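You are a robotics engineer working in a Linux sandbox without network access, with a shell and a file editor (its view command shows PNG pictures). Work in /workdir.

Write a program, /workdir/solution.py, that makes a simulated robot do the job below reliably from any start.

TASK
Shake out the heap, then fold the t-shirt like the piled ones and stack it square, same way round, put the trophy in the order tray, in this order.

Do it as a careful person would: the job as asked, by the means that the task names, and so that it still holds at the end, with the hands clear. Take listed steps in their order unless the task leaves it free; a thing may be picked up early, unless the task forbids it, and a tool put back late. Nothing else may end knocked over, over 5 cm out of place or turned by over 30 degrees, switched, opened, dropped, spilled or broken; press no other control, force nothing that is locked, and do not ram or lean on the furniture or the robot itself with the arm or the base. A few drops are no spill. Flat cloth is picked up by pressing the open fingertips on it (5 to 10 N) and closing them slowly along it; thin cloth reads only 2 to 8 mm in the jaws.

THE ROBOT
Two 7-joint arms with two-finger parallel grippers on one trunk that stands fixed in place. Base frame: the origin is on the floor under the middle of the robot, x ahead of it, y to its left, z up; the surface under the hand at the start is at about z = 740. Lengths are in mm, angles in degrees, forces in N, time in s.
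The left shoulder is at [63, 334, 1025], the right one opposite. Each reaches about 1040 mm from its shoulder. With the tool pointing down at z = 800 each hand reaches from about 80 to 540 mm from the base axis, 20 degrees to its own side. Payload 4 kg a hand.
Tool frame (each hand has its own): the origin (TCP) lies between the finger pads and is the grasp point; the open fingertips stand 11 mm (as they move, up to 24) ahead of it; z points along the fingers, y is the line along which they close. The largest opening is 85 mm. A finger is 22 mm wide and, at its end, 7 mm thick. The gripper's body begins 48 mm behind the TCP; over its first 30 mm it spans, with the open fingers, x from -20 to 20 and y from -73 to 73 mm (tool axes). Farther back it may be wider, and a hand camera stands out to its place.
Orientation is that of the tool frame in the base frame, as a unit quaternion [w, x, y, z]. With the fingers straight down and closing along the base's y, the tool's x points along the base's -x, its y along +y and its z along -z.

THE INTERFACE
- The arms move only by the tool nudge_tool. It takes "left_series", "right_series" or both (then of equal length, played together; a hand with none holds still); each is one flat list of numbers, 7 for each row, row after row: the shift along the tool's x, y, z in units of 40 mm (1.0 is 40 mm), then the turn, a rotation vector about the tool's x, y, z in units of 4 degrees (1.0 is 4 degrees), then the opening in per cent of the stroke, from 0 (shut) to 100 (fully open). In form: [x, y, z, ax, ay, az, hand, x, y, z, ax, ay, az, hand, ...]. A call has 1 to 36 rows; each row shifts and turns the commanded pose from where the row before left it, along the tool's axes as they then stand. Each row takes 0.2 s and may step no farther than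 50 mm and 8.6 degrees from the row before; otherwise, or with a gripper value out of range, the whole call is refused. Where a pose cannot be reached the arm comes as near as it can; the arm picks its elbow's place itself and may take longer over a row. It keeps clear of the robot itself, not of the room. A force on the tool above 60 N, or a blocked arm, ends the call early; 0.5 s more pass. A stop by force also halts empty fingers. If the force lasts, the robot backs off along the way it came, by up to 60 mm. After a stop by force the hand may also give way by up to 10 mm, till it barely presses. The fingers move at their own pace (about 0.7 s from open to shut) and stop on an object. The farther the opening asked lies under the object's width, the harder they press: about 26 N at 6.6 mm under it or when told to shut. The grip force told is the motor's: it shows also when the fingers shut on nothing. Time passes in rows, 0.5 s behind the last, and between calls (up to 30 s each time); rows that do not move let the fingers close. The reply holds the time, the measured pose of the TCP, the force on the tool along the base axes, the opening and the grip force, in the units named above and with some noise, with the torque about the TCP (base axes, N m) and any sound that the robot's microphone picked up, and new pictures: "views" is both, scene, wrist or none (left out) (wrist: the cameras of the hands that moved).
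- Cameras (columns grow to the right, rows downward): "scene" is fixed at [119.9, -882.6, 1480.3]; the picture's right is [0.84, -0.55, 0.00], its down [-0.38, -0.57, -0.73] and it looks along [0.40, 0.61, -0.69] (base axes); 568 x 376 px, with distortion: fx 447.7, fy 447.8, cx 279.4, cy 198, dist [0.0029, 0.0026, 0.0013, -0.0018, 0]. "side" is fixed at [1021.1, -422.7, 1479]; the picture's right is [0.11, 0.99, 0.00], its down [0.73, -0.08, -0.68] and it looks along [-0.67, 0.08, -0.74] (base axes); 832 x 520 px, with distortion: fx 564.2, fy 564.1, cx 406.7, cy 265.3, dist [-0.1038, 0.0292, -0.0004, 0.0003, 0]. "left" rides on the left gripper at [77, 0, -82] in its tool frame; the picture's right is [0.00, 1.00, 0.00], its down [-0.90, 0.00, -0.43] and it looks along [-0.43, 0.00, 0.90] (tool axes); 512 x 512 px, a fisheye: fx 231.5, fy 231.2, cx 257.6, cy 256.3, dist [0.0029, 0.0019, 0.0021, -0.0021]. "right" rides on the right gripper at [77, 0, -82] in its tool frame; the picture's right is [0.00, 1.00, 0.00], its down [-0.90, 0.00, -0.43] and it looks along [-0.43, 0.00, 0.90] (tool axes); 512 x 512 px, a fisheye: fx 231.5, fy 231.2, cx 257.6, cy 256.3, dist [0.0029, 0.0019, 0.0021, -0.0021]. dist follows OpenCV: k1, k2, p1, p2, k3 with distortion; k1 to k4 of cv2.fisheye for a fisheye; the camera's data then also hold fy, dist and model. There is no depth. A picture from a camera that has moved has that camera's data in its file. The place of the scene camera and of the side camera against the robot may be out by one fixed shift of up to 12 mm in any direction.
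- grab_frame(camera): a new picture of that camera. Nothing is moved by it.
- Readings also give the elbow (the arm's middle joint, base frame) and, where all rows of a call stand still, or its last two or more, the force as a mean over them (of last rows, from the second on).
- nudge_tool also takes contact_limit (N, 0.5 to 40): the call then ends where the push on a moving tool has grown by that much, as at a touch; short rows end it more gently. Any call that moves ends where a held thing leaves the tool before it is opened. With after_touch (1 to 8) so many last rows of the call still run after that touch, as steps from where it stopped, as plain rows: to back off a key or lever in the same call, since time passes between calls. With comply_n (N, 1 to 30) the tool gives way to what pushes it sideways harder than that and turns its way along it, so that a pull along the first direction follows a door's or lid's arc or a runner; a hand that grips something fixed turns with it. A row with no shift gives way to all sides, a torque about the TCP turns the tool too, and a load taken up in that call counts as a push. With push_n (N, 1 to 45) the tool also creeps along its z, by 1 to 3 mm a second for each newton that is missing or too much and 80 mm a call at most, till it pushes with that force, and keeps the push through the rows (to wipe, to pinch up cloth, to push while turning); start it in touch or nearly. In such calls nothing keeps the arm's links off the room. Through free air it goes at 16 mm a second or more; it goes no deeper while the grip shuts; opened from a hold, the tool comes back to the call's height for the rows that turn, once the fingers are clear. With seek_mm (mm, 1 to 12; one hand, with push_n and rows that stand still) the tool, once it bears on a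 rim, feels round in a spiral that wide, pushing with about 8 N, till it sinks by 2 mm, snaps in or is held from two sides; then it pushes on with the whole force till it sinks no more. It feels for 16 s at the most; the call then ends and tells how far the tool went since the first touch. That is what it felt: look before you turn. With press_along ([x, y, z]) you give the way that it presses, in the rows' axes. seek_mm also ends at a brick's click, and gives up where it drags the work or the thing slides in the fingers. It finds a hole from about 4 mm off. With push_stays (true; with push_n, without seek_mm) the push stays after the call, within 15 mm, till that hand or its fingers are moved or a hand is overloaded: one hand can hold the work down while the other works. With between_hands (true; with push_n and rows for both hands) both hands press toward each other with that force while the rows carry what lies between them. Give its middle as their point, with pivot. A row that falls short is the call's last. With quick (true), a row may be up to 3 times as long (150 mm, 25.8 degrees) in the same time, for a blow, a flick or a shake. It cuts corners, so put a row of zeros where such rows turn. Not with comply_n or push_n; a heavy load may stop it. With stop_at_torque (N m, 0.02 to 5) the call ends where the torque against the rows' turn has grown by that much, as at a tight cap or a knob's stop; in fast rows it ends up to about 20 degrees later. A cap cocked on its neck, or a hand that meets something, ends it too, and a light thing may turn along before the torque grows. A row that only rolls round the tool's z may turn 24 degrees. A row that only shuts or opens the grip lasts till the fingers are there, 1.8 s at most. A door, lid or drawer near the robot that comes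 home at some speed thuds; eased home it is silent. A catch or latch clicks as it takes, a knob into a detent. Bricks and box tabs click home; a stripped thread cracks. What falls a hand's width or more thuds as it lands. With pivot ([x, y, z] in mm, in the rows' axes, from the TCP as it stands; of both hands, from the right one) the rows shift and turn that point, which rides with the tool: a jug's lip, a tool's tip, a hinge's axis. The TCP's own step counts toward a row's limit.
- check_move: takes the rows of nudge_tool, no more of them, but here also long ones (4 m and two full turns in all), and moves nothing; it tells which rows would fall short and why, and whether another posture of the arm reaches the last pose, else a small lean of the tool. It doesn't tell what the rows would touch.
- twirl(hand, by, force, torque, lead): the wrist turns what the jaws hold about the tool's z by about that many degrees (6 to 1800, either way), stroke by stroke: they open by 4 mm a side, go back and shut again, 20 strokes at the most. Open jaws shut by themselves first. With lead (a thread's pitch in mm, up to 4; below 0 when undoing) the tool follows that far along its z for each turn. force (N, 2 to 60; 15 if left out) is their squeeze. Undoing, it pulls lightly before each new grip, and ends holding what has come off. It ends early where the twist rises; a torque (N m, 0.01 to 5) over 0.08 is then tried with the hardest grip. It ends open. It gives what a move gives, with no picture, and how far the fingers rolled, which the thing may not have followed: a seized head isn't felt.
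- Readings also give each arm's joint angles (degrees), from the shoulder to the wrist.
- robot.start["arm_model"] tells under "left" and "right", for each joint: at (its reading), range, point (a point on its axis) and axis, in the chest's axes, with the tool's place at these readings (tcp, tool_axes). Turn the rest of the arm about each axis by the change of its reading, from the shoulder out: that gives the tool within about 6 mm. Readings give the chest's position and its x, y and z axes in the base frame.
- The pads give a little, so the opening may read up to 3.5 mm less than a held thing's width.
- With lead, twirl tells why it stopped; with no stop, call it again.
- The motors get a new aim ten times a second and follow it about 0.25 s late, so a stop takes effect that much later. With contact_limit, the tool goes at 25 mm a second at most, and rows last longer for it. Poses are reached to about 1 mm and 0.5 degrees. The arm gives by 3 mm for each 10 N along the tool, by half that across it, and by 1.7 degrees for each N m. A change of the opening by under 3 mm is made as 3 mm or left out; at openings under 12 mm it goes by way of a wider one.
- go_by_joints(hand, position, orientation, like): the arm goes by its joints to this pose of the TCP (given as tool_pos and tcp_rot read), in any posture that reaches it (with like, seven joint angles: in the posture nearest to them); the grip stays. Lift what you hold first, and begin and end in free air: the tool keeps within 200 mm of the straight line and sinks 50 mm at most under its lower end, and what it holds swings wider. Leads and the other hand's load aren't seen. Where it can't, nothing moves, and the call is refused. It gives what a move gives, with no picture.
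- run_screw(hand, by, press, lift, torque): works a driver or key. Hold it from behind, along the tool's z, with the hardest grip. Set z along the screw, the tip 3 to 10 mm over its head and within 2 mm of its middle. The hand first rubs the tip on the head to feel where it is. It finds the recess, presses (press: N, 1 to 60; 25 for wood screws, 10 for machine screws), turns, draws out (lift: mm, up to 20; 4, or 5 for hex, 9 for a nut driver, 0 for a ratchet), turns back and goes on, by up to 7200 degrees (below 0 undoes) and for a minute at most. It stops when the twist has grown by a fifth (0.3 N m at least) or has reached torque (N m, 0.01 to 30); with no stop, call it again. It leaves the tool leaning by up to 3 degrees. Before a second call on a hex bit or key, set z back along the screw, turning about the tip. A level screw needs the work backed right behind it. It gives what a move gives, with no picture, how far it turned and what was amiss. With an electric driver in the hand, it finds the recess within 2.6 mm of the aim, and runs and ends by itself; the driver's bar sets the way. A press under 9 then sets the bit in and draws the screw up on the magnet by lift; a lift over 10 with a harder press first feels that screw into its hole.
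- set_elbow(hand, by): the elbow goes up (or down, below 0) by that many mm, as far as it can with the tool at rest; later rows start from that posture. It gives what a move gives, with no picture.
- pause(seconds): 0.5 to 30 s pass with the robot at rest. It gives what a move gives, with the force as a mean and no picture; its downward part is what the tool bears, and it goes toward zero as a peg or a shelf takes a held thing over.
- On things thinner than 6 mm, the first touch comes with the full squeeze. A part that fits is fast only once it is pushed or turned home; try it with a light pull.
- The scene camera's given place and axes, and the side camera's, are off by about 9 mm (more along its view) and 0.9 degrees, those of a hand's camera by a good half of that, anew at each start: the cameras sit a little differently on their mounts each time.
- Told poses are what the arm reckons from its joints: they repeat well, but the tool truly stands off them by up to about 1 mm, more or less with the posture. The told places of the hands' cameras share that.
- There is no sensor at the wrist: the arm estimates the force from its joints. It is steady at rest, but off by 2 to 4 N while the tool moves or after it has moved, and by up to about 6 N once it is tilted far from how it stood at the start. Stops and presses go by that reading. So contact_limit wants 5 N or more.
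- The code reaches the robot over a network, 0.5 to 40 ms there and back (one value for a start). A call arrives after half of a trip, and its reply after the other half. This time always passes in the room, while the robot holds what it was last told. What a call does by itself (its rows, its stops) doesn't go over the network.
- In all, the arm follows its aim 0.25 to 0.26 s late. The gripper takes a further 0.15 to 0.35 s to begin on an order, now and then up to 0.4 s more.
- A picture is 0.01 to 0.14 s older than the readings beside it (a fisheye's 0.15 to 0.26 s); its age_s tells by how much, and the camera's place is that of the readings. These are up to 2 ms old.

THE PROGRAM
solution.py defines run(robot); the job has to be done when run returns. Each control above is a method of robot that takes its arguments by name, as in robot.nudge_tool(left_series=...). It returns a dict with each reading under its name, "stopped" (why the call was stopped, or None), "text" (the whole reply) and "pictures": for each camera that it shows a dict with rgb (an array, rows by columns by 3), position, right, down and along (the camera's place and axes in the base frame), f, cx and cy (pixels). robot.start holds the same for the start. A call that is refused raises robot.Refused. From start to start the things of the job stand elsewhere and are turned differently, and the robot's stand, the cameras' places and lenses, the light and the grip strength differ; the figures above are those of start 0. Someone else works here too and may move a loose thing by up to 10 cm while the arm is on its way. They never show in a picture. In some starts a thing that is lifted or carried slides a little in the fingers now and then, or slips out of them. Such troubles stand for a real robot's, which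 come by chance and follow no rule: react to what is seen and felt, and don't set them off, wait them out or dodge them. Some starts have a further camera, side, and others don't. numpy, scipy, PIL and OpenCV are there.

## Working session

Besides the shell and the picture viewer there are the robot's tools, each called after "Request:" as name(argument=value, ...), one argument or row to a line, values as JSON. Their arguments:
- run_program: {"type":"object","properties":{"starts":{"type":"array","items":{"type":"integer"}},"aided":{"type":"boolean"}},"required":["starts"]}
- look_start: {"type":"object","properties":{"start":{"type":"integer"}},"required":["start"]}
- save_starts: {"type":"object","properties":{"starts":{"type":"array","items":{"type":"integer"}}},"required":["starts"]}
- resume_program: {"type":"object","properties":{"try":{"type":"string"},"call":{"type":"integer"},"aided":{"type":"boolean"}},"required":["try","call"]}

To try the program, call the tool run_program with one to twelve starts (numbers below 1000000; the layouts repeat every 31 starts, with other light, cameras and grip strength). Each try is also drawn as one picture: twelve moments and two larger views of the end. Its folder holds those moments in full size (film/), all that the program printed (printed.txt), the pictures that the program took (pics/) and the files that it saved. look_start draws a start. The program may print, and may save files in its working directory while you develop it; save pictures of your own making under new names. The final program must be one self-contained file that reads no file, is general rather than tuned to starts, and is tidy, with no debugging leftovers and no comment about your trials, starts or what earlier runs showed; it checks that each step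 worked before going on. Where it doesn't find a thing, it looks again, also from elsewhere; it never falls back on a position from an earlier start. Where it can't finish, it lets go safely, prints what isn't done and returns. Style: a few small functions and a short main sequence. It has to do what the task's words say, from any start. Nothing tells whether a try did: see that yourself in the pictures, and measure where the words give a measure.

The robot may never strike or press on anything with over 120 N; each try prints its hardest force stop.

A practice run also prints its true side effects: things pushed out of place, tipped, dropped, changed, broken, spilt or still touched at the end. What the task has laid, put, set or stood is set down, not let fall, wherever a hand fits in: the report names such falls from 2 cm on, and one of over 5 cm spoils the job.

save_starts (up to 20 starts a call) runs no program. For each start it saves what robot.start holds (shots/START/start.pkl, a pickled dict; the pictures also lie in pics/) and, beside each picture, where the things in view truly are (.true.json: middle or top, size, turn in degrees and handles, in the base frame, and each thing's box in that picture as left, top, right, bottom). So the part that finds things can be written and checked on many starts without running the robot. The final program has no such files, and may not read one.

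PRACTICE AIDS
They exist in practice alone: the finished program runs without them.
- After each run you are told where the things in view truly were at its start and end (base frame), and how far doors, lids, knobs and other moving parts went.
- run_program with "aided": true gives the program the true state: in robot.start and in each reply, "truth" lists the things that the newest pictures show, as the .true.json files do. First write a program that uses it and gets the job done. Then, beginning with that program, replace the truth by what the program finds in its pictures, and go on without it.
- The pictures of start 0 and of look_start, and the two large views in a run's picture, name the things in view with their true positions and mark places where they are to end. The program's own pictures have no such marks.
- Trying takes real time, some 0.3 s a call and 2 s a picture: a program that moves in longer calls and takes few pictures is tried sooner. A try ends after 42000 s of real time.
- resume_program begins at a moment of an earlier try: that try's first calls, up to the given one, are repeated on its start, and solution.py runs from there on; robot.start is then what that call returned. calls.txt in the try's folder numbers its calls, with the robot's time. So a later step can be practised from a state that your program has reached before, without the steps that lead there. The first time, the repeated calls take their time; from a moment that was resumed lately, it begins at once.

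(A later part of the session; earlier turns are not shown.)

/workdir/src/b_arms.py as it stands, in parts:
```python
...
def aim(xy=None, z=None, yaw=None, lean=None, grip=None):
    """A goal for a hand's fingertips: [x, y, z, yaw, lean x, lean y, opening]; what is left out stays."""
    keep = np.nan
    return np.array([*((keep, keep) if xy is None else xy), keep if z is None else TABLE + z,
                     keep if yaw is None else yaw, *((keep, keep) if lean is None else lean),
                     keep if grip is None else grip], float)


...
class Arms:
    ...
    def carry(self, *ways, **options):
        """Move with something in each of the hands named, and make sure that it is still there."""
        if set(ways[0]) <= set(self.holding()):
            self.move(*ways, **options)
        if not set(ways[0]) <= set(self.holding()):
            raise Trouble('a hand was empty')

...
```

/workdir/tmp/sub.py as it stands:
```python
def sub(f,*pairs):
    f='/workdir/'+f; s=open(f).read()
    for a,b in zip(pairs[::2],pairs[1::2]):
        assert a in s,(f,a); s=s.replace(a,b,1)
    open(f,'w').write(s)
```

Request:
run_program(
  starts=[477,495,384,402,404,433,418,373,497,508],
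  aided=true,
)

```text
start 477: the program ran to its end; ended at 482 s after 272 calls; force stops 0; side effects: none; picture: runs/046_start477/film.png
truly, at the start (base frame, mm): printed yellow t-shirt middle [724.0, 499.0, 772.0], its own corners (two of the hem, then the upper outer ends) [[730.0, 420.0, 741.0], [720.0, 492.0, 741.0], [821.0, 551.0, 741.0], [648.0, 442.0, 741.0]], the middle of its top edge [744.0, 583.0, 745.0], 21% lying open; trophy middle [366.0, -395.0, 785.0], turned -36.0 degrees; order tray top [562.0, -366.0, 744.0], turned -87.0 degrees; folded yellow t-shirt middle [494.0, 280.0, 777.0], turned -86.0 degrees; folded yellow t-shirt middle [507.0, 275.0, 756.0], turned -88.0 degrees; shirt board middle [501.0, 277.0, 743.0], turned -87.0 degrees; order tray middle [562.0, -366.0, 755.0], turned -87.0 degrees
truly, at the end (base frame, mm): printed yellow t-shirt middle [724.0, 499.0, 772.0], its own corners (two of the hem, then the upper outer ends) [[730.0, 420.0, 741.0], [720.0, 492.0, 741.0], [821.0, 551.0, 741.0], [648.0, 442.0, 741.0]], the middle of its top edge [744.0, 583.0, 745.0], 21% lying open; trophy middle [557.0, -365.0, 789.0], turned -59.0 degrees; order tray top [564.0, -366.0, 744.0], turned -89.0 degrees; order tray middle [564.0, -366.0, 755.0], turned -89.0 degrees; folded yellow t-shirt middle [494.0, 280.0, 777.0], turned -86.0 degrees; folded yellow t-shirt middle [507.0, 275.0, 756.0], turned -88.0 degrees; shirt board middle [501.0, 277.0, 743.0], turned -87.0 degrees
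0 ok [557.0, -366.0, 789.0]
1 ok [558.0, -367.0, 789.0]
2 ok [557.0, -365.0, 789.0]

start 495: the program ran to its end; ended at 391 s after 217 calls; force stops 0; side effects: none; picture: runs/046_start495/film.png
truly, at the start (base frame, mm): printed yellow t-shirt middle [568.0, 416.0, 772.0], its own corners (two of the hem, then the upper outer ends) [[573.0, 337.0, 741.0], [564.0, 409.0, 741.0], [666.0, 467.0, 741.0], [492.0, 360.0, 741.0]], the middle of its top edge [589.0, 500.0, 745.0], 21% lying open; trophy middle [307.0, -450.0, 785.0], turned -153.0 degrees; order tray top [566.0, -497.0, 744.0], turned -116.0 degrees; folded yellow t-shirt middle [403.0, 168.0, 777.0], turned -95.0 degrees; folded yellow t-shirt middle [412.0, 154.0, 756.0], turned -98.0 degrees; shirt board middle [409.0, 164.0, 743.0], turned -97.0 degrees; order tray middle [566.0, -497.0, 755.0], turned -116.0 degrees
truly, at the end (base frame, mm): printed yellow t-shirt middle [568.0, 416.0, 772.0], its own corners (two of the hem, then the upper outer ends) [[573.0, 337.0, 741.0], [564.0, 409.0, 741.0], [666.0, 467.0, 741.0], [492.0, 360.0, 741.0]], the middle of its top edge [589.0, 500.0, 745.0], 21% lying open; trophy middle [562.0, -495.0, 789.0], turned -159.0 degrees; order tray top [570.0, -495.0, 744.0], turned -114.0 degrees; order tray middle [570.0, -495.0, 755.0], turned -114.0 degrees; folded yellow t-shirt middle [403.0, 168.0, 777.0], turned -95.0 degrees
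0 ok [566.0, -500.0, 789.0]
1 ok [569.0, -477.0, 789.0]
2 ok [562.0, -495.0, 789.0]

start 384: the program ran to its end; ended at 417 s after 236 calls; force stops 0; side effects: trophy was let fall 3 cm into its place; picture: runs/046_start384/film.png
truly, at the start (base frame, mm): printed yellow t-shirt middle [724.0, 499.0, 772.0], its own corners (two of the hem, then the upper outer ends) [[730.0, 420.0, 741.0], [720.0, 492.0, 741.0], [821.0, 551.0, 741.0], [648.0, 442.0, 741.0]], the middle of its top edge [744.0, 583.0, 745.0], 21% lying open; trophy middle [366.0, -395.0, 785.0], turned -36.0 degrees; order tray top [562.0, -366.0, 744.0], turned -87.0 degrees; folded yellow t-shirt middle [494.0, 280.0, 777.0], turned -86.0 degrees; folded yellow t-shirt middle [507.0, 275.0, 756.0], turned -88.0 degrees; shirt board middle [501.0, 277.0, 743.0], turned -87.0 degrees; order tray middle [562.0, -366.0, 755.0], turned -87.0 degrees
truly, at the end (base frame, mm): printed yellow t-shirt middle [724.0, 499.0, 772.0], its own corners (two of the hem, then the upper outer ends) [[730.0, 420.0, 741.0], [720.0, 492.0, 741.0], [821.0, 551.0, 741.0], [648.0, 442.0, 741.0]], the middle of its top edge [744.0, 583.0, 745.0], 21% lying open; trophy middle [529.0, -351.0, 789.0], turned -68.0 degrees; order tray top [562.0, -365.0, 744.0], turned -87.0 degrees; order tray middle [562.0, -365.0, 755.0], turned -87.0 degrees; folded yellow t-shirt middle [494.0, 280.0, 777.0], turned -86.0 degrees; folded yellow t-shirt middle [507.0, 275.0, 756.0], turned -88.0 degrees; shirt board middle [501.0, 277.0, 743.0], turned -87.0 degrees
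0 ok [557.0, -367.0, 789.0]
Trying again: stopped in row 17 (right hand): the held thing left the tool; the commanded pose is now the measured one
1 ok [554.0, -367.0, 789.0]
2 ok [529.0, -351.0, 789.0]

start 402: the program ran to its end; ended at 484 s after 269 calls; force stops 0; side effects: none; picture: runs/046_start402/film.png
truly, at the start (base frame, mm): printed yellow t-shirt middle [568.0, 416.0, 772.0], its own corners (two of the hem, then the upper outer ends) [[573.0, 337.0, 741.0], [564.0, 409.0, 741.0], [666.0, 467.0, 741.0], [492.0, 360.0, 741.0]], the middle of its top edge [589.0, 500.0, 745.0], 21% lying open; trophy middle [307.0, -450.0, 785.0], turned -153.0 degrees; order tray top [566.0, -497.0, 744.0], turned -116.0 degrees; folded yellow t-shirt middle [403.0, 168.0, 777.0], turned -95.0 degrees; folded yellow t-shirt middle [412.0, 154.0, 756.0], turned -98.0 degrees; shirt board middle [409.0, 164.0, 743.0], turned -97.0 degrees; order tray middle [566.0, -497.0, 755.0], turned -116.0 degrees
truly, at the end (base frame, mm): printed yellow t-shirt middle [568.0, 416.0, 772.0], its own corners (two of the hem, then the upper outer ends) [[573.0, 337.0, 741.0], [564.0, 409.0, 741.0], [666.0, 467.0, 741.0], [492.0, 360.0, 741.0]], the middle of its top edge [589.0, 500.0, 745.0], 21% lying open; trophy middle [567.0, -496.0, 789.0], turned 109.0 degrees; order tray top [569.0, -494.0, 744.0], turned -116.0 degrees; order tray middle [569.0, -494.0, 755.0], turned -116.0 degrees; folded yellow t-shirt middle [403.0, 168.0, 777.0], turned -95.0 degrees
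0 ok [566.0, -498.0, 789.0]
1 ok [563.0, -495.0, 789.0]
2 ok [567.0, -496.0, 789.0]

start 404: the program ran to its end; ended at 454 s after 250 calls; force stops 0; side effects: none; picture: runs/046_start404/film.png
truly, at the start (base frame, mm): printed yellow t-shirt middle [679.0, 358.0, 772.0], its own corners (two of the hem, then the upper outer ends) [[689.0, 280.0, 741.0], [675.0, 351.0, 741.0], [773.0, 415.0, 741.0], [606.0, 298.0, 741.0]], the middle of its top edge [695.0, 444.0, 745.0], 20% lying open; trophy middle [411.0, -558.0, 785.0], turned 170.0 degrees; order tray top [572.0, -599.0, 744.0], turned -90.0 degrees; folded yellow t-shirt middle [446.0, 103.0, 777.0], turned -76.0 degrees; folded yellow t-shirt middle [459.0, 105.0, 756.0], turned -78.0 degrees; shirt board middle [453.0, 102.0, 743.0], turned -77.0 degrees; order tray middle [572.0, -599.0, 755.0], turned -90.0 degrees
truly, at the end (base frame, mm): printed yellow t-shirt middle [679.0, 358.0, 772.0], its own corners (two of the hem, then the upper outer ends) [[689.0, 280.0, 741.0], [675.0, 351.0, 741.0], [773.0, 415.0, 741.0], [606.0, 298.0, 741.0]], the middle of its top edge [695.0, 444.0, 745.0], 20% lying open; trophy middle [573.0, -601.0, 789.0], turned 101.0 degrees; order tray top [573.0, -599.0, 744.0], turned -89.0 degrees; order tray middle [573.0, -599.0, 755.0], turned -89.0 degrees
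Trying again: a hand was empty
0 ok [573.0, -600.0, 789.0]
1 ok [568.0, -597.0, 789.0]
2 ok [573.0, -601.0, 789.0]

start 433: the program ran to its end; ended at 393 s after 217 calls; force stops 0; side effects: none; picture: runs/046_start433/film.png
truly, at the start (base frame, mm): printed yellow t-shirt middle [568.0, 416.0, 772.0], its own corners (two of the hem, then the upper outer ends) [[573.0, 337.0, 741.0], [564.0, 409.0, 741.0], [666.0, 467.0, 741.0], [492.0, 360.0, 741.0]], the middle of its top edge [589.0, 500.0, 745.0], 21% lying open; trophy middle [307.0, -450.0, 785.0], turned -153.0 degrees; order tray top [566.0, -497.0, 744.0], turned -116.0 degrees; folded yellow t-shirt middle [403.0, 168.0, 777.0], turned -95.0 degrees; folded yellow t-shirt middle [412.0, 154.0, 756.0], turned -98.0 degrees; shirt board middle [409.0, 164.0, 743.0], turned -97.0 degrees; order tray middle [566.0, -497.0, 755.0], turned -116.0 degrees
truly, at the end (base frame, mm): printed yellow t-shirt middle [568.0, 416.0, 772.0], its own corners (two of the hem, then the upper outer ends) [[573.0, 337.0, 741.0], [564.0, 409.0, 741.0], [666.0, 467.0, 741.0], [492.0, 360.0, 741.0]], the middle of its top edge [589.0, 500.0, 745.0], 21% lying open; trophy middle [558.0, -495.0, 789.0], turned -70.0 degrees; order tray top [565.0, -496.0, 744.0], turned -116.0 degrees; order tray middle [565.0, -496.0, 755.0], turned -116.0 degrees; folded yellow t-shirt middle [403.0, 168.0, 777.0], turned -95.0 degrees
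0 ok [566.0, -498.0, 789.0]
1 ok [581.0, -490.0, 789.0]
2 ok [558.0, -495.0, 789.0]

start 418: the program ran to its end; ended at 341 s after 204 calls; force stops 0; side effects: none; picture: runs/046_start418/film.png
truly, at the start (base frame, mm): printed yellow t-shirt middle [738.0, 430.0, 772.0], its own corners (two of the hem, then the upper outer ends) [[734.0, 351.0, 741.0], [734.0, 424.0, 741.0], [841.0, 469.0, 741.0], [656.0, 383.0, 741.0]], the middle of its top edge [769.0, 511.0, 745.0], 21% lying open; trophy middle [427.0, -486.0, 785.0], turned -155.0 degrees; order tray top [605.0, -408.0, 744.0], turned -79.0 degrees; folded yellow t-shirt middle [519.0, 175.0, 777.0], turned -91.0 degrees; folded yellow t-shirt middle [530.0, 165.0, 756.0], turned -93.0 degrees; shirt board middle [526.0, 172.0, 743.0], turned -92.0 degrees; order tray middle [605.0, -408.0, 755.0], turned -79.0 degrees
truly, at the end (base frame, mm): printed yellow t-shirt middle [738.0, 430.0, 772.0], its own corners (two of the hem, then the upper outer ends) [[734.0, 351.0, 741.0], [734.0, 424.0, 741.0], [841.0, 469.0, 741.0], [656.0, 383.0, 741.0]], the middle of its top edge [769.0, 511.0, 745.0], 21% lying open; trophy middle [607.0, -415.0, 789.0], turned 88.0 degrees; order tray top [607.0, -413.0, 744.0], turned -79.0 degrees; order tray middle [607.0, -413.0, 755.0], turned -79.0 degrees; folded yellow t-shirt middle [519.0, 175.0, 777.0], turned -91.0 degrees
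0 ok [606.0, -409.0, 789.0]
1 ok [606.0, -409.0, 789.0]
2 ok [607.0, -415.0, 789.0]

start 373: the program ran to its end; ended at 489 s after 269 calls; force stops 0; side effects: none; picture: runs/046_start373/film.png
truly, at the start (base frame, mm): printed yellow t-shirt middle [679.0, 358.0, 772.0], its own corners (two of the hem, then the upper outer ends) [[689.0, 280.0, 741.0], [675.0, 351.0, 741.0], [773.0, 415.0, 741.0], [606.0, 298.0, 741.0]], the middle of its top edge [695.0, 444.0, 745.0], 20% lying open; trophy middle [411.0, -558.0, 785.0], turned 170.0 degrees; order tray top [572.0, -599.0, 744.0], turned -90.0 degrees; folded yellow t-shirt middle [446.0, 103.0, 777.0], turned -76.0 degrees; folded yellow t-shirt middle [459.0, 105.0, 756.0], turned -78.0 degrees; shirt board middle [453.0, 102.0, 743.0], turned -77.0 degrees; order tray middle [572.0, -599.0, 755.0], turned -90.0 degrees
truly, at the end (base frame, mm): printed yellow t-shirt middle [679.0, 358.0, 772.0], its own corners (two of the hem, then the upper outer ends) [[689.0, 280.0, 741.0], [675.0, 351.0, 741.0], [773.0, 415.0, 741.0], [606.0, 298.0, 741.0]], the middle of its top edge [695.0, 444.0, 745.0], 20% lying open; trophy middle [570.0, -600.0, 789.0], turned 96.0 degrees; order tray top [572.0, -599.0, 744.0], turned -89.0 degrees; order tray middle [572.0, -599.0, 755.0], turned -89.0 degrees
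0 ok [572.0, -601.0, 789.0]
1 ok [569.0, -598.0, 789.0]
2 ok [570.0, -600.0, 789.0]

start 497: the program ran to its end; ended at 480 s after 269 calls; force stops 0; side effects: none; picture: runs/046_start497/film.png
truly, at the start (base frame, mm): printed yellow t-shirt middle [679.0, 358.0, 772.0], its own corners (two of the hem, then the upper outer ends) [[689.0, 280.0, 741.0], [675.0, 351.0, 741.0], [773.0, 415.0, 741.0], [606.0, 298.0, 741.0]], the middle of its top edge [695.0, 444.0, 745.0], 20% lying open; trophy middle [411.0, -558.0, 785.0], turned 170.0 degrees; order tray top [572.0, -599.0, 744.0], turned -90.0 degrees; folded yellow t-shirt middle [446.0, 103.0, 777.0], turned -76.0 degrees; folded yellow t-shirt middle [459.0, 105.0, 756.0], turned -78.0 degrees; shirt board middle [453.0, 102.0, 743.0], turned -77.0 degrees; order tray middle [572.0, -599.0, 755.0], turned -90.0 degrees
truly, at the end (base frame, mm): printed yellow t-shirt middle [679.0, 358.0, 772.0], its own corners (two of the hem, then the upper outer ends) [[689.0, 280.0, 741.0], [675.0, 351.0, 741.0], [773.0, 415.0, 741.0], [606.0, 298.0, 741.0]], the middle of its top edge [695.0, 444.0, 745.0], 20% lying open; trophy middle [573.0, -604.0, 789.0], turned 99.0 degrees; order tray top [573.0, -603.0, 744.0], turned -90.0 degrees; order tray middle [573.0, -603.0, 755.0], turned -90.0 degrees
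0 ok [571.0, -601.0, 789.0]
1 ok [570.0, -599.0, 789.0]
2 ok [573.0, -604.0, 789.0]

start 508: the program ran to its end; ended at 568 s after 327 calls; force stops 0; side effects: none; picture: runs/046_start508/film.png
truly, at the start (base frame, mm): printed yellow t-shirt middle [724.0, 499.0, 772.0], its own corners (two of the hem, then the upper outer ends) [[730.0, 420.0, 741.0], [720.0, 492.0, 741.0], [821.0, 551.0, 741.0], [648.0, 442.0, 741.0]], the middle of its top edge [744.0, 583.0, 745.0], 21% lying open; trophy middle [366.0, -395.0, 785.0], turned -36.0 degrees; order tray top [562.0, -366.0, 744.0], turned -87.0 degrees; folded yellow t-shirt middle [494.0, 280.0, 777.0], turned -86.0 degrees; folded yellow t-shirt middle [507.0, 275.0, 756.0], turned -88.0 degrees; shirt board middle [501.0, 277.0, 743.0], turned -87.0 degrees; order tray middle [562.0, -366.0, 755.0], turned -87.0 degrees
truly, at the end (base frame, mm): printed yellow t-shirt middle [724.0, 499.0, 772.0], its own corners (two of the hem, then the upper outer ends) [[730.0, 420.0, 741.0], [720.0, 492.0, 741.0], [821.0, 551.0, 741.0], [648.0, 442.0, 741.0]], the middle of its top edge [744.0, 583.0, 745.0], 21% lying open; trophy middle [560.0, -367.0, 789.0], turned 125.0 degrees; order tray top [563.0, -368.0, 744.0], turned -86.0 degrees; order tray middle [563.0, -368.0, 755.0], turned -86.0 degrees; folded yellow t-shirt middle [494.0, 280.0, 777.0], turned -86.0 degrees; folded yellow t-shirt middle [507.0, 275.0, 756.0], turned -88.0 degrees; shirt board middle [501.0, 277.0, 743.0], turned -87.0 degrees
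Trying again: stopped in row 9 (right hand): the held thing left the tool; the commanded pose is now the measured one
0 ok [558.0, -367.0, 789.0]
1 ok [556.0, -364.0, 789.0]
Trying again: a hand was empty
2 ok [560.0, -367.0, 789.0]
```

```bash
cd /workdir; for s in 384 404 508; do grep -B7 -A9 "^!! stand_up\|^!! take_tr\|^!! near_tr" runs/046_start$s/log.txt | grep -v "PRINT\|find_tray\|^<p" | sed 's/| l [^|]*|/|/; s/: the force on.*|/|/; s/; the comm.*|/|/' | cut -c1-170; echo; done
```

```text
== stand_up
    find_trophy [ 520. -420.] [ 499. -438.] -140.0 0x0 {'centre': [535.0, -405.0, 780.0], 'yaw': -50.0, 'tilt': 69}
[take_fallen 2r] t=278.4 real=308  | r [560,-387,91] F[-2,0,0] w72.4 J[-23,41,-27,90,21,54,29]
[take_fallen 2r] t=281.2 real=311  | r [559,-387,31] F[1,1,1] w72.1 J[-21,46,-24,93,24,46,27]
[grip 1r] t=283.1 real=314  | r [559,-387,32] F[1,2,1] w42.3 J[-21,46,-24,93,24,46,27]
[stand_up 17r] t=286.7 real=319 stopped in row 17 (right hand): the held thing left the tool| r [468,-97,85] F[0,0,1] w36.8 J[29,34,-1,98,1,47,-81]
!! stand_up Trouble('stopped in row 17 (right hand): the held thing left the tool; the commanded pose is now the measured one')
[grip 1r] t=288.0 real=320  | r [468,-97,85] F[0,1,1] w84.7 J[29,34,-1,98,1,47,-81]
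[withdraw 5r] t=289.5 real=321  | r [468,-173,181] F[0,2,0] w84.7 J[21,23,0,98,0,59,-71]
    find_trophy [ 446. -135.] [ 429. -113.] 128.3 0x0 {'centre': [448.0, -104.0, 762.0], 'yaw': -128.0, 'tilt': 89}
    find_trophy [431. -98.] [417. -87.] 143.2 0x0 {'centre': [448.0, -104.0, 762.0], 'yaw': -128.0, 'tilt': 89}

    find_trophy [ 471. -322.] [ 475. -349.] -80.7 0x0 {'centre': [467.0, -300.0, 762.0], 'yaw': 9.0, 'tilt': 89}
    find_trophy [ 470. -318.] [ 475. -345.] -80.5 0x0 {'centre': [467.0, -300.0, 762.0], 'yaw': 9.0, 'tilt': 89}
[take_fallen 2r] t=182.8 real=199  | r [473,-332,90] F[-1,-1,4] w72.5 J[-40,42,-34,101,-2,52,-68]
[take_fallen 2r] t=186.5 real=202  | r [472,-333,11] F[-1,-2,3] w72.5 J[-38,50,-31,104,1,41,-66]
[grip 1r] t=187.8 real=204  | r [472,-333,11] F[0,-2,3] w36.3 J[-38,50,-31,104,1,41,-67]
!! stand_up Trouble('a hand was empty')
[grip 1r] t=189.2 real=205  | r [472,-333,11] F[0,-2,3] w85.1 J[-38,50,-31,104,1,41,-67]
[withdraw 6r] t=190.9 real=206  | r [473,-407,180] F[1,-1,3] w85.1 J[-48,36,-36,89,-2,72,-63]
    find_trophy [ 449. -307.] [ 455. -341.] -79.7 0x0 {'centre': [424.0, -239.0, 762.0], 'yaw': 9.0, 'tilt': 89}
    find_trophy [ 431. -262.] [ 434. -287.] -82.0 0x0 {'centre': [424.0, -239.0, 762.0], 'yaw': 9.0, 'tilt': 89}
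    find_trophy [ 428. -259.] [ 431. -280.] -81.4 0x0 {'centre': [424.0, -239.0, 762.0], 'yaw': 9.0, 'tilt': 89}

== stand_up
    find_trophy [ 466. -191.] [ 461. -167.] 103.1 0x0 {'centre': [471.0, -211.0, 762.0], 'yaw': -77.0, 'tilt': 89}
[take_fallen 2r] t=162.1 real=176  | r [478,-244,91] F[-2,0,1] w72.4 J[2,31,-13,106,10,44,-98]
[take_fallen 2r] t=165.0 real=178  | r [479,-244,32] F[-1,-1,1] w72.4 J[4,37,-11,109,12,35,-99]
[grip 1r] t=166.9 real=180  | r [479,-244,32] F[0,-1,1] w42.0 J[4,37,-11,109,11,35,-100]
[stand_up 10r] t=169.0 real=183 stopped in row 9 (right hand): the held thing left the tool| r [466,-122,85] F[-1,-2,-1] w37.2 J[16,35,-16,100,13,47,-101]
!! stand_up Trouble('stopped in row 9 (right hand): the held thing left the tool; the commanded pose is now the measured one')
[set_down 2r] t=170.1 real=184  | r [461,-194,85] F[0,1,0] w37.2 J[7,31,-16,107,12,43,-92]
[set_down 2r] t=172.7 real=187 stopped in row 2 (right hand)| r [461,-193,42] F[0,-1,0] w37.2 J[9,36,-14,109,14,36,-94]
[grip 1r] t=174.2 real=189  | r [462,-194,42] F[0,-1,-1] w85.1 J[9,36,-14,109,14,37,-94]
[withdraw 6r] t=176.1 real=190  | r [461,-268,181] F[0,-1,-2] w85.1 J[-3,20,-16,102,6,58,-78]
    find_trophy [ 460. -160.] [ 449. -136.] 114.5 0x0 {'centre': [455.0, -142.0, 761.0], 'yaw': -65.0, 'tilt': 89}
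    find_trophy [ 446. -127.] [ 439. -110.] 115.3 0x0 {'centre': [455.0, -142.0, 761.0], 'yaw': -65.0, 'tilt': 89}
--
    find_trophy [ 493. -123.] [ 507. -145.] -56.9 0x0 {'centre': [481.0, -104.0, 761.0], 'yaw': 122.0, 'tilt': 89}
    find_trophy [ 490. -119.] [ 504. -142.] -57.8 0x0 {'centre': [481.0, -104.0, 761.0], 'yaw': 122.0, 'tilt': 89}
[take_fallen 2r] t=455.7 real=503  | r [499,-130,90] F[0,0,1] w72.4 J[-10,47,-33,88,0,58,-73]
[take_fallen 2r] t=459.1 real=506 stopped in row 2 (right hand)| r [498,-131,32] F[0,-2,2] w72.4 J[-9,52,-31,90,1,51,-72]
[grip 1r] t=460.4 real=508  | r [497,-130,37] F[-2,-1,10] w38.0 J[-9,52,-31,90,0,52,-72]
[stand_up 18r] t=464.5 real=512  | r [451,-57,73] F[-1,0,0] w36.9 J[75,66,16,77,38,82,-142]
!! stand_up Trouble('a hand was empty')
[grip 1r] t=465.9 real=513  | r [451,-57,73] F[-1,0,0] w85.1 J[75,66,16,77,38,82,-142]
[withdraw 5r] t=467.5 real=515  | r [451,-131,180] F[1,0,-1] w85.1 J[74,49,18,94,43,80,-140]
    find_trophy [ 486. -204.] [ 500. -226.] -57.4 0x0 {'centre': [464.0, -156.0, 762.0], 'yaw': 123.0, 'tilt': 89}
    find_trophy [ 473. -175.] [ 485. -193.] -56.7 0x0 {'centre': [464.0, -156.0, 762.0], 'yaw': 123.0, 'tilt': 89}
```

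```bash
cd /workdir; ./mk.sh src/a_head.py src/b_arms.py src/c_see.py src/d_shirt.py src/e_steps.py; awk 'length>120{print FNR": "$0}' solution.py
```

```text
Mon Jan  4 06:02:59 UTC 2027
391:     """The top shirt of the pile, known by its print (a red disc over a blue band), as a box that points to its collar."""
660:     arms.carry({'left': aim(end + 30 * way, 70)}, {'left': aim(end + 220 * way, 70)}, {'left': aim(end + 270 * way, 12)})
664:     """Lift the shirt by two of its tips, stretch it between the hands, shake it and lay it down; tell where they lie."""
```

```bash
cd /workdir/tmp && python3 - <<'E'
from sub import sub
sub('src/c_see.py',"The top shirt of the pile, known by its print (a red disc over a blue band), as a box that points to its collar.","The pile's top shirt, known by its print (a red disc over a blue band), as a box that points to its collar.")
sub('src/e_steps.py',"""    arms.carry({'left': aim(end + 30 * way, 70)}, {'left': aim(end + 220 * way, 70)}, {'left': aim(end + 270 * way, 12)})""",
"""    arms.carry(*({'left': aim(end + far * way, z)} for far, z in ((30, 70), (220, 70), (270, 12))))""",
"Lift the shirt by two of its tips, stretch it between the hands, shake it and lay it down; tell where they lie.","Lift the shirt by two tips, stretch it between the hands, shake it and lay it down; tell where they lie.")
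E
cd ..; ./mk.sh src/a_head.py src/b_arms.py src/c_see.py src/d_shirt.py src/e_steps.py; python3 tmp/names.py x; awk 'length>120{print FNR": "$0}' solution.py; cp -r src src_047; sed -n '/^# -* the trophy/,$p' solution.py
```

```text
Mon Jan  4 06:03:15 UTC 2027
unused: ['run']
# ---------------------------------------------------------------- the trophy

def take_trophy(arms, table):
    """Grip the trophy by its cup, after a last look from just above it."""
    arms.move({'right': aim(table.trophy.centre, TROPHY_HEIGHT + 20, 180, (0, 0), 100)})
    if norm(find_trophy(Map(arms.picture('right'), TROPHY_HEIGHT - 2)).centre - table.trophy.centre) > 13:
        raise Missed('the trophy was moved')
    arms.move({'right': aim(z=TROPHY_HEIGHT - 35)}, contact_limit=8.0)
    arms.grip(['right'], TROPHY_GRIP)
    arms.carry({'right': aim(z=TROPHY_HEIGHT + 11)})


def near_tray(arms, table):
    """Bring the trophy just short of the tray, and tell where the tray's middle is now."""
    for _ in range(4):
        arms.carry({'right': aim(table.tray.centre - [80, 0])})
        expected, table.tray = table.tray, find_tray(Map(arms.picture('right'), TRAY_HEIGHT - 2))
        if norm(table.tray.centre - expected.centre) < 15:
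            return table.tray.centre
    raise Trouble('the tray did not keep its place')


def set_down(arms, place):
    if arms.holding():
        arms.move({'right': aim(place)})
        arms.move({'right': aim(z=6)}, contact_limit=6.0)
    arms.withdraw(100)


def see_fallen(arms, place):
    mouth = search(arms, 'right', find_trophy, TROPHY_WIDTH / 2, [place], z=240.0).fallen
    if not mouth:
        raise Trouble('the trophy does not lie on its side')
    return mouth


def take_fallen(arms, spot):
    arms.jump('right', np.array([*spot[:2], TABLE + 180, *spot[3:]]))
    arms.move({'right': aim(z=90, grip=85)})
    arms.move({'right': spot}, contact_limit=8.0)
    arms.grip(['right'], TROPHY_GRIP)


def stand_up(arms, table):
    """Take the fallen trophy by its foot into the lane; there tip it up by its cup, over the edge of the foot."""
    mouth, place = see_fallen(arms, table.trophy.centre), table.lane - [90, 0]
    foot = mouth.at(11 - TROPHY_HEIGHT)
    take_fallen(arms, aim(foot, TRAY_HEIGHT + 2, easier_yaw('right', foot, mouth.angle), (0, 0)))
    arms.carry({'right': aim(z=85)}, {'right': aim(place, yaw=outward('right', place) + 90)}, pace=25.0)
    set_down(arms, place)
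    mouth = see_fallen(arms, place)
    start, *arc = (aim(mouth.at(78 * unit(t)[0] - TROPHY_HEIGHT), 80 * unit(t)[1], mouth.angle + 180,
                       (t - 33) * unit(mouth.angle)) for t in np.linspace(8, 98, 10))
    take_fallen(arms, start)
    arms.carry(*({'right': goal} for goal in arc), pace=8.0)
    arms.withdraw(100)


def place_trophy(arms, table):
    arms.park()
    likely = [table.trophy.centre]
    for _ in range(9):
        trophy, tray = table.see_trophy(*likely), table.see_tray(table.tray.centre)
        try:
            if trophy.fallen:
                stand_up(arms, table)
            elif (np.abs(tray.local(trophy.centre)) > np.array([tray.length, tray.width]) / 2 - 25).any():
                take_trophy(arms, table)
                set_down(arms, near_tray(arms, table))
            else:
                return
        except Trouble as trouble:
            print('Trying again:', trouble)
            set_down(arms, trophy.centre)
        likely = [table.tray.centre, trophy.centre]
    raise Trouble('the trophy is not in the tray')


# ---------------------------------------------------------------- the job

def persist(tries, kind, step, arms, table, *details):
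    """Do a step; after trouble of that kind, lay down what is held and do it anew."""
    for left in reversed(range(tries)):
        try:
            return step(arms, table, *details)
        except kind as trouble:
            put_down(arms, table)
            arms.withdraw()
            if not left:
                raise
            print('Trying again:', trouble)


def run(robot):
    arms, to_do = Arms(robot), ['fold and stack the t-shirt', 'put the trophy in the order tray']
    try:
        table = Table(arms)
        persist(MOST_ROUNDS, Trouble, fold_and_stack, arms, table)
        to_do.pop(0)
        place_trophy(arms, table)
    except Trouble as trouble:
        with suppress(Trouble):
            arms.withdraw(100)
        print(f'Not done: {"; ".join(to_do)} ({trouble})')
```

Request:
run_program(
  starts=[1012,1013,1014,1015,1016,1017,1018,1019,1020,1021,1022,1023],
)

```text
start 1012: the program ran to its end; ended at 488 s after 212 calls; force stops 0; side effects: none; picture: runs/047_start1012/film.png
truly, at the start (base frame, mm): printed yellow t-shirt middle [513.0, -131.0, 772.0], its own corners (two of the hem, then the upper outer ends) [[434.0, -135.0, 741.0], [506.0, -126.0, 741.0], [562.0, -229.0, 741.0], [458.0, -54.0, 741.0]], the middle of its top edge [597.0, -153.0, 745.0], 21% lying open; trophy middle [380.0, -567.0, 785.0], turned 168.0 degrees; order tray top [574.0, -487.0, 744.0], turned -119.0 degrees; order tray middle [574.0, -487.0, 755.0], turned -119.0 degrees
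truly, at the end (base frame, mm): printed yellow t-shirt middle [506.0, 255.0, 801.0], its own corners (two of the hem, then the upper outer ends) [[603.0, 268.0, 799.0], [601.0, 189.0, 791.0], [531.0, 226.0, 801.0], [527.0, 250.0, 793.0]], the middle of its top edge [617.0, 274.0, 793.0], 27% lying open; trophy middle [571.0, -490.0, 789.0], turned 167.0 degrees; order tray top [574.0, -487.0, 744.0], turned -119.0 degrees; order tray middle [574.0, -487.0, 755.0], turned -119.0 degrees; folded yellow t-shirt middle [508.0, 253.0, 777.0], turned -94.0 degrees; folded yellow t-shirt middle [518.0, 240.0, 756.0], turned -97.0 degrees; shirt board middle [515.0, 249.0, 743.0], turned -96.0 degrees
Trying again: stopped in row 4 (right hand): the held thing left the tool; the commanded pose is now the measured one

start 1013: the program ran to its end; ended at 474 s after 202 calls; force stops 0; side effects: none; picture: runs/047_start1013/film.png
truly, at the start (base frame, mm): printed yellow t-shirt middle [463.0, -131.0, 772.0], its own corners (two of the hem, then the upper outer ends) [[384.0, -135.0, 741.0], [456.0, -126.0, 741.0], [512.0, -229.0, 741.0], [408.0, -54.0, 741.0]], the middle of its top edge [547.0, -153.0, 745.0], 21% lying open; trophy middle [400.0, -490.0, 785.0], turned 30.0 degrees; order tray top [573.0, -462.0, 744.0], turned -90.0 degrees; order tray middle [573.0, -462.0, 755.0], turned -90.0 degrees; folded yellow t-shirt middle [460.0, 147.0, 777.0], turned -97.0 degrees; folded yellow t-shirt middle [469.0, 131.0, 756.0], turned -100.0 degrees; shirt board middle [467.0, 142.0, 743.0], turned -99.0 degrees
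truly, at the end (base frame, mm): printed yellow t-shirt middle [451.0, 142.0, 802.0], its own corners (two of the hem, then the upper outer ends) [[580.0, 206.0, 792.0], [551.0, 100.0, 799.0], [434.0, 117.0, 808.0], [467.0, 85.0, 802.0]], the middle of its top edge [561.0, 112.0, 793.0], 27% lying open; trophy middle [570.0, -462.0, 789.0], turned 31.0 degrees; order tray top [573.0, -462.0, 744.0], turned -90.0 degrees; order tray middle [573.0, -462.0, 755.0], turned -90.0 degrees

start 1014: the program ran to its end; ended at 499 s after 210 calls; force stops 0; side effects: none; picture: runs/047_start1014/film.png
truly, at the start (base frame, mm): printed yellow t-shirt middle [557.0, -149.0, 772.0], its own corners (two of the hem, then the upper outer ends) [[636.0, -145.0, 741.0], [564.0, -154.0, 741.0], [508.0, -51.0, 741.0], [612.0, -226.0, 741.0]], the middle of its top edge [473.0, -127.0, 745.0], 20% lying open; trophy middle [391.0, -445.0, 785.0], turned -140.0 degrees; order tray top [566.0, -454.0, 744.0], turned 153.0 degrees; order tray middle [566.0, -454.0, 755.0], turned 153.0 degrees; folded yellow t-shirt middle [507.0, 269.0, 777.0], turned -72.0 degrees; folded yellow t-shirt middle [520.0, 269.0, 756.0], turned -75.0 degrees; shirt board middle [515.0, 268.0, 743.0], turned -74.0 degrees
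truly, at the end (base frame, mm): printed yellow t-shirt middle [509.0, 272.0, 802.0], its own corners (two of the hem, then the upper outer ends) [[586.0, 367.0, 795.0], [607.0, 288.0, 794.0], [551.0, 220.0, 799.0], [503.0, 281.0, 802.0]], the middle of its top edge [615.0, 302.0, 788.0], 27% lying open; trophy middle [559.0, -452.0, 789.0], turned -140.0 degrees; order tray top [566.0, -454.0, 744.0], turned 153.0 degrees; order tray middle [566.0, -454.0, 755.0], turned 153.0 degrees; folded yellow t-shirt middle [507.0, 269.0, 777.0], turned -72.0 degrees; folded yellow t-shirt middle [520.0, 269.0, 756.0], turned -75.0 degrees; shirt board middle [514.0, 268.0, 743.0], turned -74.0 degrees

start 1015: the program ran to its end; ended at 499 s after 208 calls; force stops 0; side effects: none; picture: runs/047_start1015/film.png
truly, at the start (base frame, mm): printed yellow t-shirt middle [457.0, -49.0, 772.0], its own corners (two of the hem, then the upper outer ends) [[536.0, -45.0, 741.0], [464.0, -54.0, 741.0], [408.0, 49.0, 741.0], [512.0, -126.0, 741.0]], the middle of its top edge [373.0, -27.0, 745.0], 20% lying open; trophy middle [390.0, -393.0, 785.0], turned -161.0 degrees; order tray top [545.0, -358.0, 744.0], turned -75.0 degrees; order tray middle [545.0, -358.0, 755.0], turned -75.0 degrees; folded yellow t-shirt middle [481.0, 242.0, 777.0], turned -75.0 degrees; folded yellow t-shirt middle [494.0, 243.0, 756.0], turned -77.0 degrees; shirt board middle [488.0, 240.0, 743.0], turned -76.0 degrees
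truly, at the end (base frame, mm): printed yellow t-shirt middle [473.0, 242.0, 800.0], its own corners (two of the hem, then the upper outer ends) [[553.0, 292.0, 802.0], [575.0, 245.0, 794.0], [528.0, 216.0, 802.0], [471.0, 259.0, 806.0]], the middle of its top edge [579.0, 280.0, 789.0], 27% lying open; trophy middle [543.0, -358.0, 789.0], turned -161.0 degrees; order tray top [545.0, -358.0, 744.0], turned -75.0 degrees; order tray middle [545.0, -358.0, 755.0], turned -75.0 degrees; folded yellow t-shirt middle [480.0, 242.0, 777.0], turned -74.0 degrees; folded yellow t-shirt middle [494.0, 243.0, 756.0], turned -77.0 degrees; shirt board middle [488.0, 240.0, 743.0], turned -76.0 degrees

start 1016: the program ran to its end; ended at 470 s after 205 calls; force stops 0; side effects: none; picture: runs/047_start1016/film.png
truly, at the start (base frame, mm): printed yellow t-shirt middle [507.0, -199.0, 772.0], its own corners (two of the hem, then the upper outer ends) [[586.0, -195.0, 741.0], [514.0, -204.0, 741.0], [458.0, -101.0, 741.0], [562.0, -276.0, 741.0]], the middle of its top edge [423.0, -177.0, 745.0], 20% lying open; trophy middle [424.0, -543.0, 785.0], turned 78.0 degrees; order tray top [601.0, -600.0, 744.0], turned -75.0 degrees; order tray middle [601.0, -600.0, 755.0], turned -75.0 degrees; folded yellow t-shirt middle [517.0, 201.0, 777.0], turned -78.0 degrees; folded yellow t-shirt middle [531.0, 202.0, 756.0], turned -80.0 degrees; shirt board middle [525.0, 199.0, 743.0], turned -79.0 degrees
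truly, at the end (base frame, mm): printed yellow t-shirt middle [520.0, 202.0, 801.0], its own corners (two of the hem, then the upper outer ends) [[601.0, 284.0, 796.0], [622.0, 187.0, 795.0], [561.0, 155.0, 799.0], [522.0, 234.0, 805.0]], the middle of its top edge [630.0, 223.0, 787.0], 29% lying open; trophy middle [602.0, -602.0, 789.0], turned 78.0 degrees; order tray top [601.0, -600.0, 744.0], turned -75.0 degrees; order tray middle [601.0, -600.0, 755.0], turned -75.0 degrees; folded yellow t-shirt middle [517.0, 201.0, 777.0], turned -78.0 degrees

start 1017: the program ran to its end; ended at 486 s after 214 calls; force stops 0; side effects: none; picture: runs/047_start1017/film.png
truly, at the start (base frame, mm): printed yellow t-shirt middle [507.0, -149.0, 772.0], its own corners (two of the hem, then the upper outer ends) [[586.0, -145.0, 741.0], [514.0, -154.0, 741.0], [458.0, -51.0, 741.0], [562.0, -226.0, 741.0]], the middle of its top edge [423.0, -127.0, 745.0], 20% lying open; trophy middle [356.0, -535.0, 785.0], turned -177.0 degrees; order tray top [576.0, -482.0, 744.0], turned -90.0 degrees; order tray middle [576.0, -482.0, 755.0], turned -90.0 degrees; folded yellow t-shirt middle [469.0, 256.0, 777.0], turned -100.0 degrees
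truly, at the end (base frame, mm): printed yellow t-shirt middle [455.0, 260.0, 803.0], its own corners (two of the hem, then the upper outer ends) [[558.0, 274.0, 797.0], [546.0, 219.0, 799.0], [466.0, 203.0, 805.0], [450.0, 246.0, 805.0]], the middle of its top edge [565.0, 251.0, 792.0], 25% lying open; trophy middle [575.0, -483.0, 789.0], turned -176.0 degrees; order tray top [576.0, -482.0, 744.0], turned -90.0 degrees; order tray middle [576.0, -482.0, 755.0], turned -90.0 degrees; folded yellow t-shirt middle [469.0, 256.0, 777.0], turned -100.0 degrees; folded yellow t-shirt middle [477.0, 242.0, 756.0], turned -103.0 degrees; shirt board middle [475.0, 252.0, 743.0], turned -102.0 degrees

start 1018: the program ran to its end; ended at 470 s after 199 calls; force stops 0; side effects: none; picture: runs/047_start1018/film.png
truly, at the start (base frame, mm): printed yellow t-shirt middle [513.0, -131.0, 772.0], its own corners (two of the hem, then the upper outer ends) [[434.0, -135.0, 741.0], [506.0, -126.0, 741.0], [562.0, -229.0, 741.0], [458.0, -54.0, 741.0]], the middle of its top edge [597.0, -153.0, 745.0], 21% lying open; trophy middle [394.0, -521.0, 785.0], turned 13.0 degrees; order tray top [571.0, -464.0, 744.0], turned -104.0 degrees; folded yellow t-shirt middle [467.0, 272.0, 777.0], turned -77.0 degrees
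truly, at the end (base frame, mm): printed yellow t-shirt middle [469.0, 274.0, 802.0], its own corners (two of the hem, then the upper outer ends) [[542.0, 349.0, 789.0], [548.0, 277.0, 799.0], [483.0, 221.0, 804.0], [505.0, 313.0, 802.0]], the middle of its top edge [588.0, 294.0, 782.0], 29% lying open; trophy middle [567.0, -465.0, 789.0], turned 13.0 degrees; order tray top [571.0, -464.0, 744.0], turned -104.0 degrees; order tray middle [571.0, -464.0, 755.0], turned -104.0 degrees; folded yellow t-shirt middle [467.0, 272.0, 777.0], turned -77.0 degrees; folded yellow t-shirt middle [480.0, 273.0, 756.0], turned -80.0 degrees; shirt board middle [474.0, 270.0, 743.0], turned -78.0 degrees

start 1019: the program ran to its end; ended at 471 s after 197 calls; force stops 0; side effects: none; picture: runs/047_start1019/film.png
truly, at the start (base frame, mm): printed yellow t-shirt middle [513.0, -81.0, 772.0], its own corners (two of the hem, then the upper outer ends) [[434.0, -85.0, 741.0], [506.0, -76.0, 741.0], [562.0, -179.0, 741.0], [458.0, -4.0, 741.0]], the middle of its top edge [597.0, -103.0, 745.0], 21% lying open; trophy middle [365.0, -468.0, 785.0], turned 145.0 degrees; order tray top [552.0, -419.0, 744.0], turned -81.0 degrees; order tray middle [552.0, -419.0, 755.0], turned -81.0 degrees
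truly, at the end (base frame, mm): printed yellow t-shirt middle [485.0, 356.0, 802.0], its own corners (two of the hem, then the upper outer ends) [[576.0, 392.0, 789.0], [577.0, 318.0, 798.0], [502.0, 309.0, 798.0], [515.0, 357.0, 801.0]], the middle of its top edge [600.0, 370.0, 789.0], 27% lying open; trophy middle [544.0, -418.0, 789.0], turned 145.0 degrees; order tray top [552.0, -419.0, 744.0], turned -81.0 degrees; folded yellow t-shirt middle [493.0, 353.0, 777.0], turned -87.0 degrees; order tray middle [552.0, -419.0, 755.0], turned -81.0 degrees; folded yellow t-shirt middle [505.0, 347.0, 756.0], turned -90.0 degrees; shirt board middle [500.0, 350.0, 743.0], turned -89.0 degrees

start 1020: the program ran to its end; ended at 491 s after 212 calls; force stops 0; side effects: none; picture: runs/047_start1020/film.png
truly, at the start (base frame, mm): printed yellow t-shirt middle [513.0, -81.0, 772.0], its own corners (two of the hem, then the upper outer ends) [[434.0, -85.0, 741.0], [506.0, -76.0, 741.0], [562.0, -179.0, 741.0], [458.0, -4.0, 741.0]], the middle of its top edge [597.0, -103.0, 745.0], 21% lying open; trophy middle [454.0, -440.0, 785.0], turned -33.0 degrees; order tray top [630.0, -412.0, 744.0], turned -124.0 degrees; order tray middle [630.0, -412.0, 755.0], turned -124.0 degrees; folded yellow t-shirt middle [433.0, 203.0, 777.0], turned -87.0 degrees; folded yellow t-shirt middle [445.0, 197.0, 756.0], turned -90.0 degrees; shirt board middle [440.0, 200.0, 743.0], turned -89.0 degrees
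truly, at the end (base frame, mm): printed yellow t-shirt middle [419.0, 200.0, 803.0], its own corners (two of the hem, then the upper outer ends) [[506.0, 236.0, 810.0], [500.0, 198.0, 805.0], [427.0, 138.0, 797.0], [451.0, 193.0, 807.0]], the middle of its top edge [533.0, 214.0, 789.0], 26% lying open; trophy middle [630.0, -416.0, 789.0], turned -34.0 degrees; order tray top [630.0, -412.0, 744.0], turned -124.0 degrees; order tray middle [630.0, -412.0, 755.0], turned -124.0 degrees; folded yellow t-shirt middle [433.0, 203.0, 777.0], turned -87.0 degrees; folded yellow t-shirt middle [445.0, 197.0, 756.0], turned -90.0 degrees; shirt board middle [440.0, 200.0, 743.0], turned -89.0 degrees

start 1021: the program ran to its end; ended at 475 s after 208 calls; force stops 0; side effects: none; picture: runs/047_start1021/film.png
truly, at the start (base frame, mm): printed yellow t-shirt middle [507.0, -99.0, 772.0], its own corners (two of the hem, then the upper outer ends) [[586.0, -95.0, 741.0], [514.0, -104.0, 741.0], [458.0, -1.0, 741.0], [562.0, -176.0, 741.0]], the middle of its top edge [423.0, -77.0, 745.0], 20% lying open; trophy middle [337.0, -498.0, 785.0], turned 25.0 degrees; order tray top [617.0, -442.0, 744.0], turned -85.0 degrees
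truly, at the end (base frame, mm): printed yellow t-shirt middle [517.0, 303.0, 803.0], its own corners (two of the hem, then the upper outer ends) [[620.0, 363.0, 797.0], [610.0, 284.0, 794.0], [551.0, 259.0, 805.0], [516.0, 334.0, 799.0]], the middle of its top edge [626.0, 302.0, 789.0], 27% lying open; trophy middle [612.0, -443.0, 789.0], turned 26.0 degrees; order tray top [617.0, -442.0, 744.0], turned -85.0 degrees; order tray middle [617.0, -442.0, 755.0], turned -85.0 degrees; folded yellow t-shirt middle [526.0, 299.0, 777.0], turned -89.0 degrees; folded yellow t-shirt middle [537.0, 292.0, 756.0], turned -92.0 degrees; shirt board middle [533.0, 296.0, 743.0], turned -90.0 degrees

start 1022: the program ran to its end; ended at 508 s after 213 calls; force stops 0; side effects: none; picture: runs/047_start1022/film.png
truly, at the start (base frame, mm): printed yellow t-shirt middle [568.0, 416.0, 772.0], its own corners (two of the hem, then the upper outer ends) [[573.0, 337.0, 741.0], [564.0, 409.0, 741.0], [666.0, 467.0, 741.0], [492.0, 360.0, 741.0]], the middle of its top edge [589.0, 500.0, 745.0], 21% lying open; trophy middle [307.0, -450.0, 785.0], turned -153.0 degrees; order tray top [566.0, -497.0, 744.0], turned -116.0 degrees; folded yellow t-shirt middle [403.0, 168.0, 777.0], turned -95.0 degrees; folded yellow t-shirt middle [412.0, 154.0, 756.0], turned -98.0 degrees; shirt board middle [409.0, 164.0, 743.0], turned -97.0 degrees; order tray middle [566.0, -497.0, 755.0], turned -116.0 degrees
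truly, at the end (base frame, mm): printed yellow t-shirt middle [394.0, 168.0, 802.0], its own corners (two of the hem, then the upper outer ends) [[497.0, 215.0, 799.0], [483.0, 128.0, 795.0], [431.0, 109.0, 804.0], [384.0, 186.0, 803.0]], the middle of its top edge [505.0, 163.0, 789.0], 26% lying open; trophy middle [558.0, -494.0, 789.0], turned -154.0 degrees; order tray top [566.0, -497.0, 744.0], turned -116.0 degrees; order tray middle [566.0, -497.0, 755.0], turned -116.0 degrees; folded yellow t-shirt middle [403.0, 168.0, 777.0], turned -95.0 degrees

start 1023: the program ran to its end; ended at 482 s after 194 calls; force stops 0; side effects: none; picture: runs/047_start1023/film.png
truly, at the start (base frame, mm): printed yellow t-shirt middle [513.0, -181.0, 772.0], its own corners (two of the hem, then the upper outer ends) [[434.0, -185.0, 741.0], [506.0, -176.0, 741.0], [562.0, -279.0, 741.0], [458.0, -104.0, 741.0]], the middle of its top edge [597.0, -203.0, 745.0], 21% lying open; trophy middle [333.0, -581.0, 785.0], turned -84.0 degrees; order tray top [598.0, -602.0, 744.0], turned -64.0 degrees; order tray middle [598.0, -602.0, 755.0], turned -64.0 degrees; folded yellow t-shirt middle [479.0, 208.0, 777.0], turned -61.0 degrees; folded yellow t-shirt middle [491.0, 202.0, 756.0], turned -64.0 degrees; shirt board middle [486.0, 208.0, 743.0], turned -62.0 degrees
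truly, at the end (base frame, mm): printed yellow t-shirt middle [472.0, 201.0, 801.0], its own corners (two of the hem, then the upper outer ends) [[538.0, 309.0, 795.0], [564.0, 215.0, 798.0], [521.0, 180.0, 798.0], [524.0, 222.0, 793.0]], the middle of its top edge [571.0, 254.0, 789.0], 29% lying open; trophy middle [598.0, -603.0, 789.0], turned -84.0 degrees; order tray top [598.0, -602.0, 744.0], turned -64.0 degrees; order tray middle [598.0, -602.0, 755.0], turned -64.0 degrees; folded yellow t-shirt middle [478.0, 208.0, 777.0], turned -61.0 degrees; folded yellow t-shirt middle [491.0, 202.0, 756.0], turned -64.0 degrees; shirt board middle [486.0, 208.0, 743.0], turned -62.0 degrees
```

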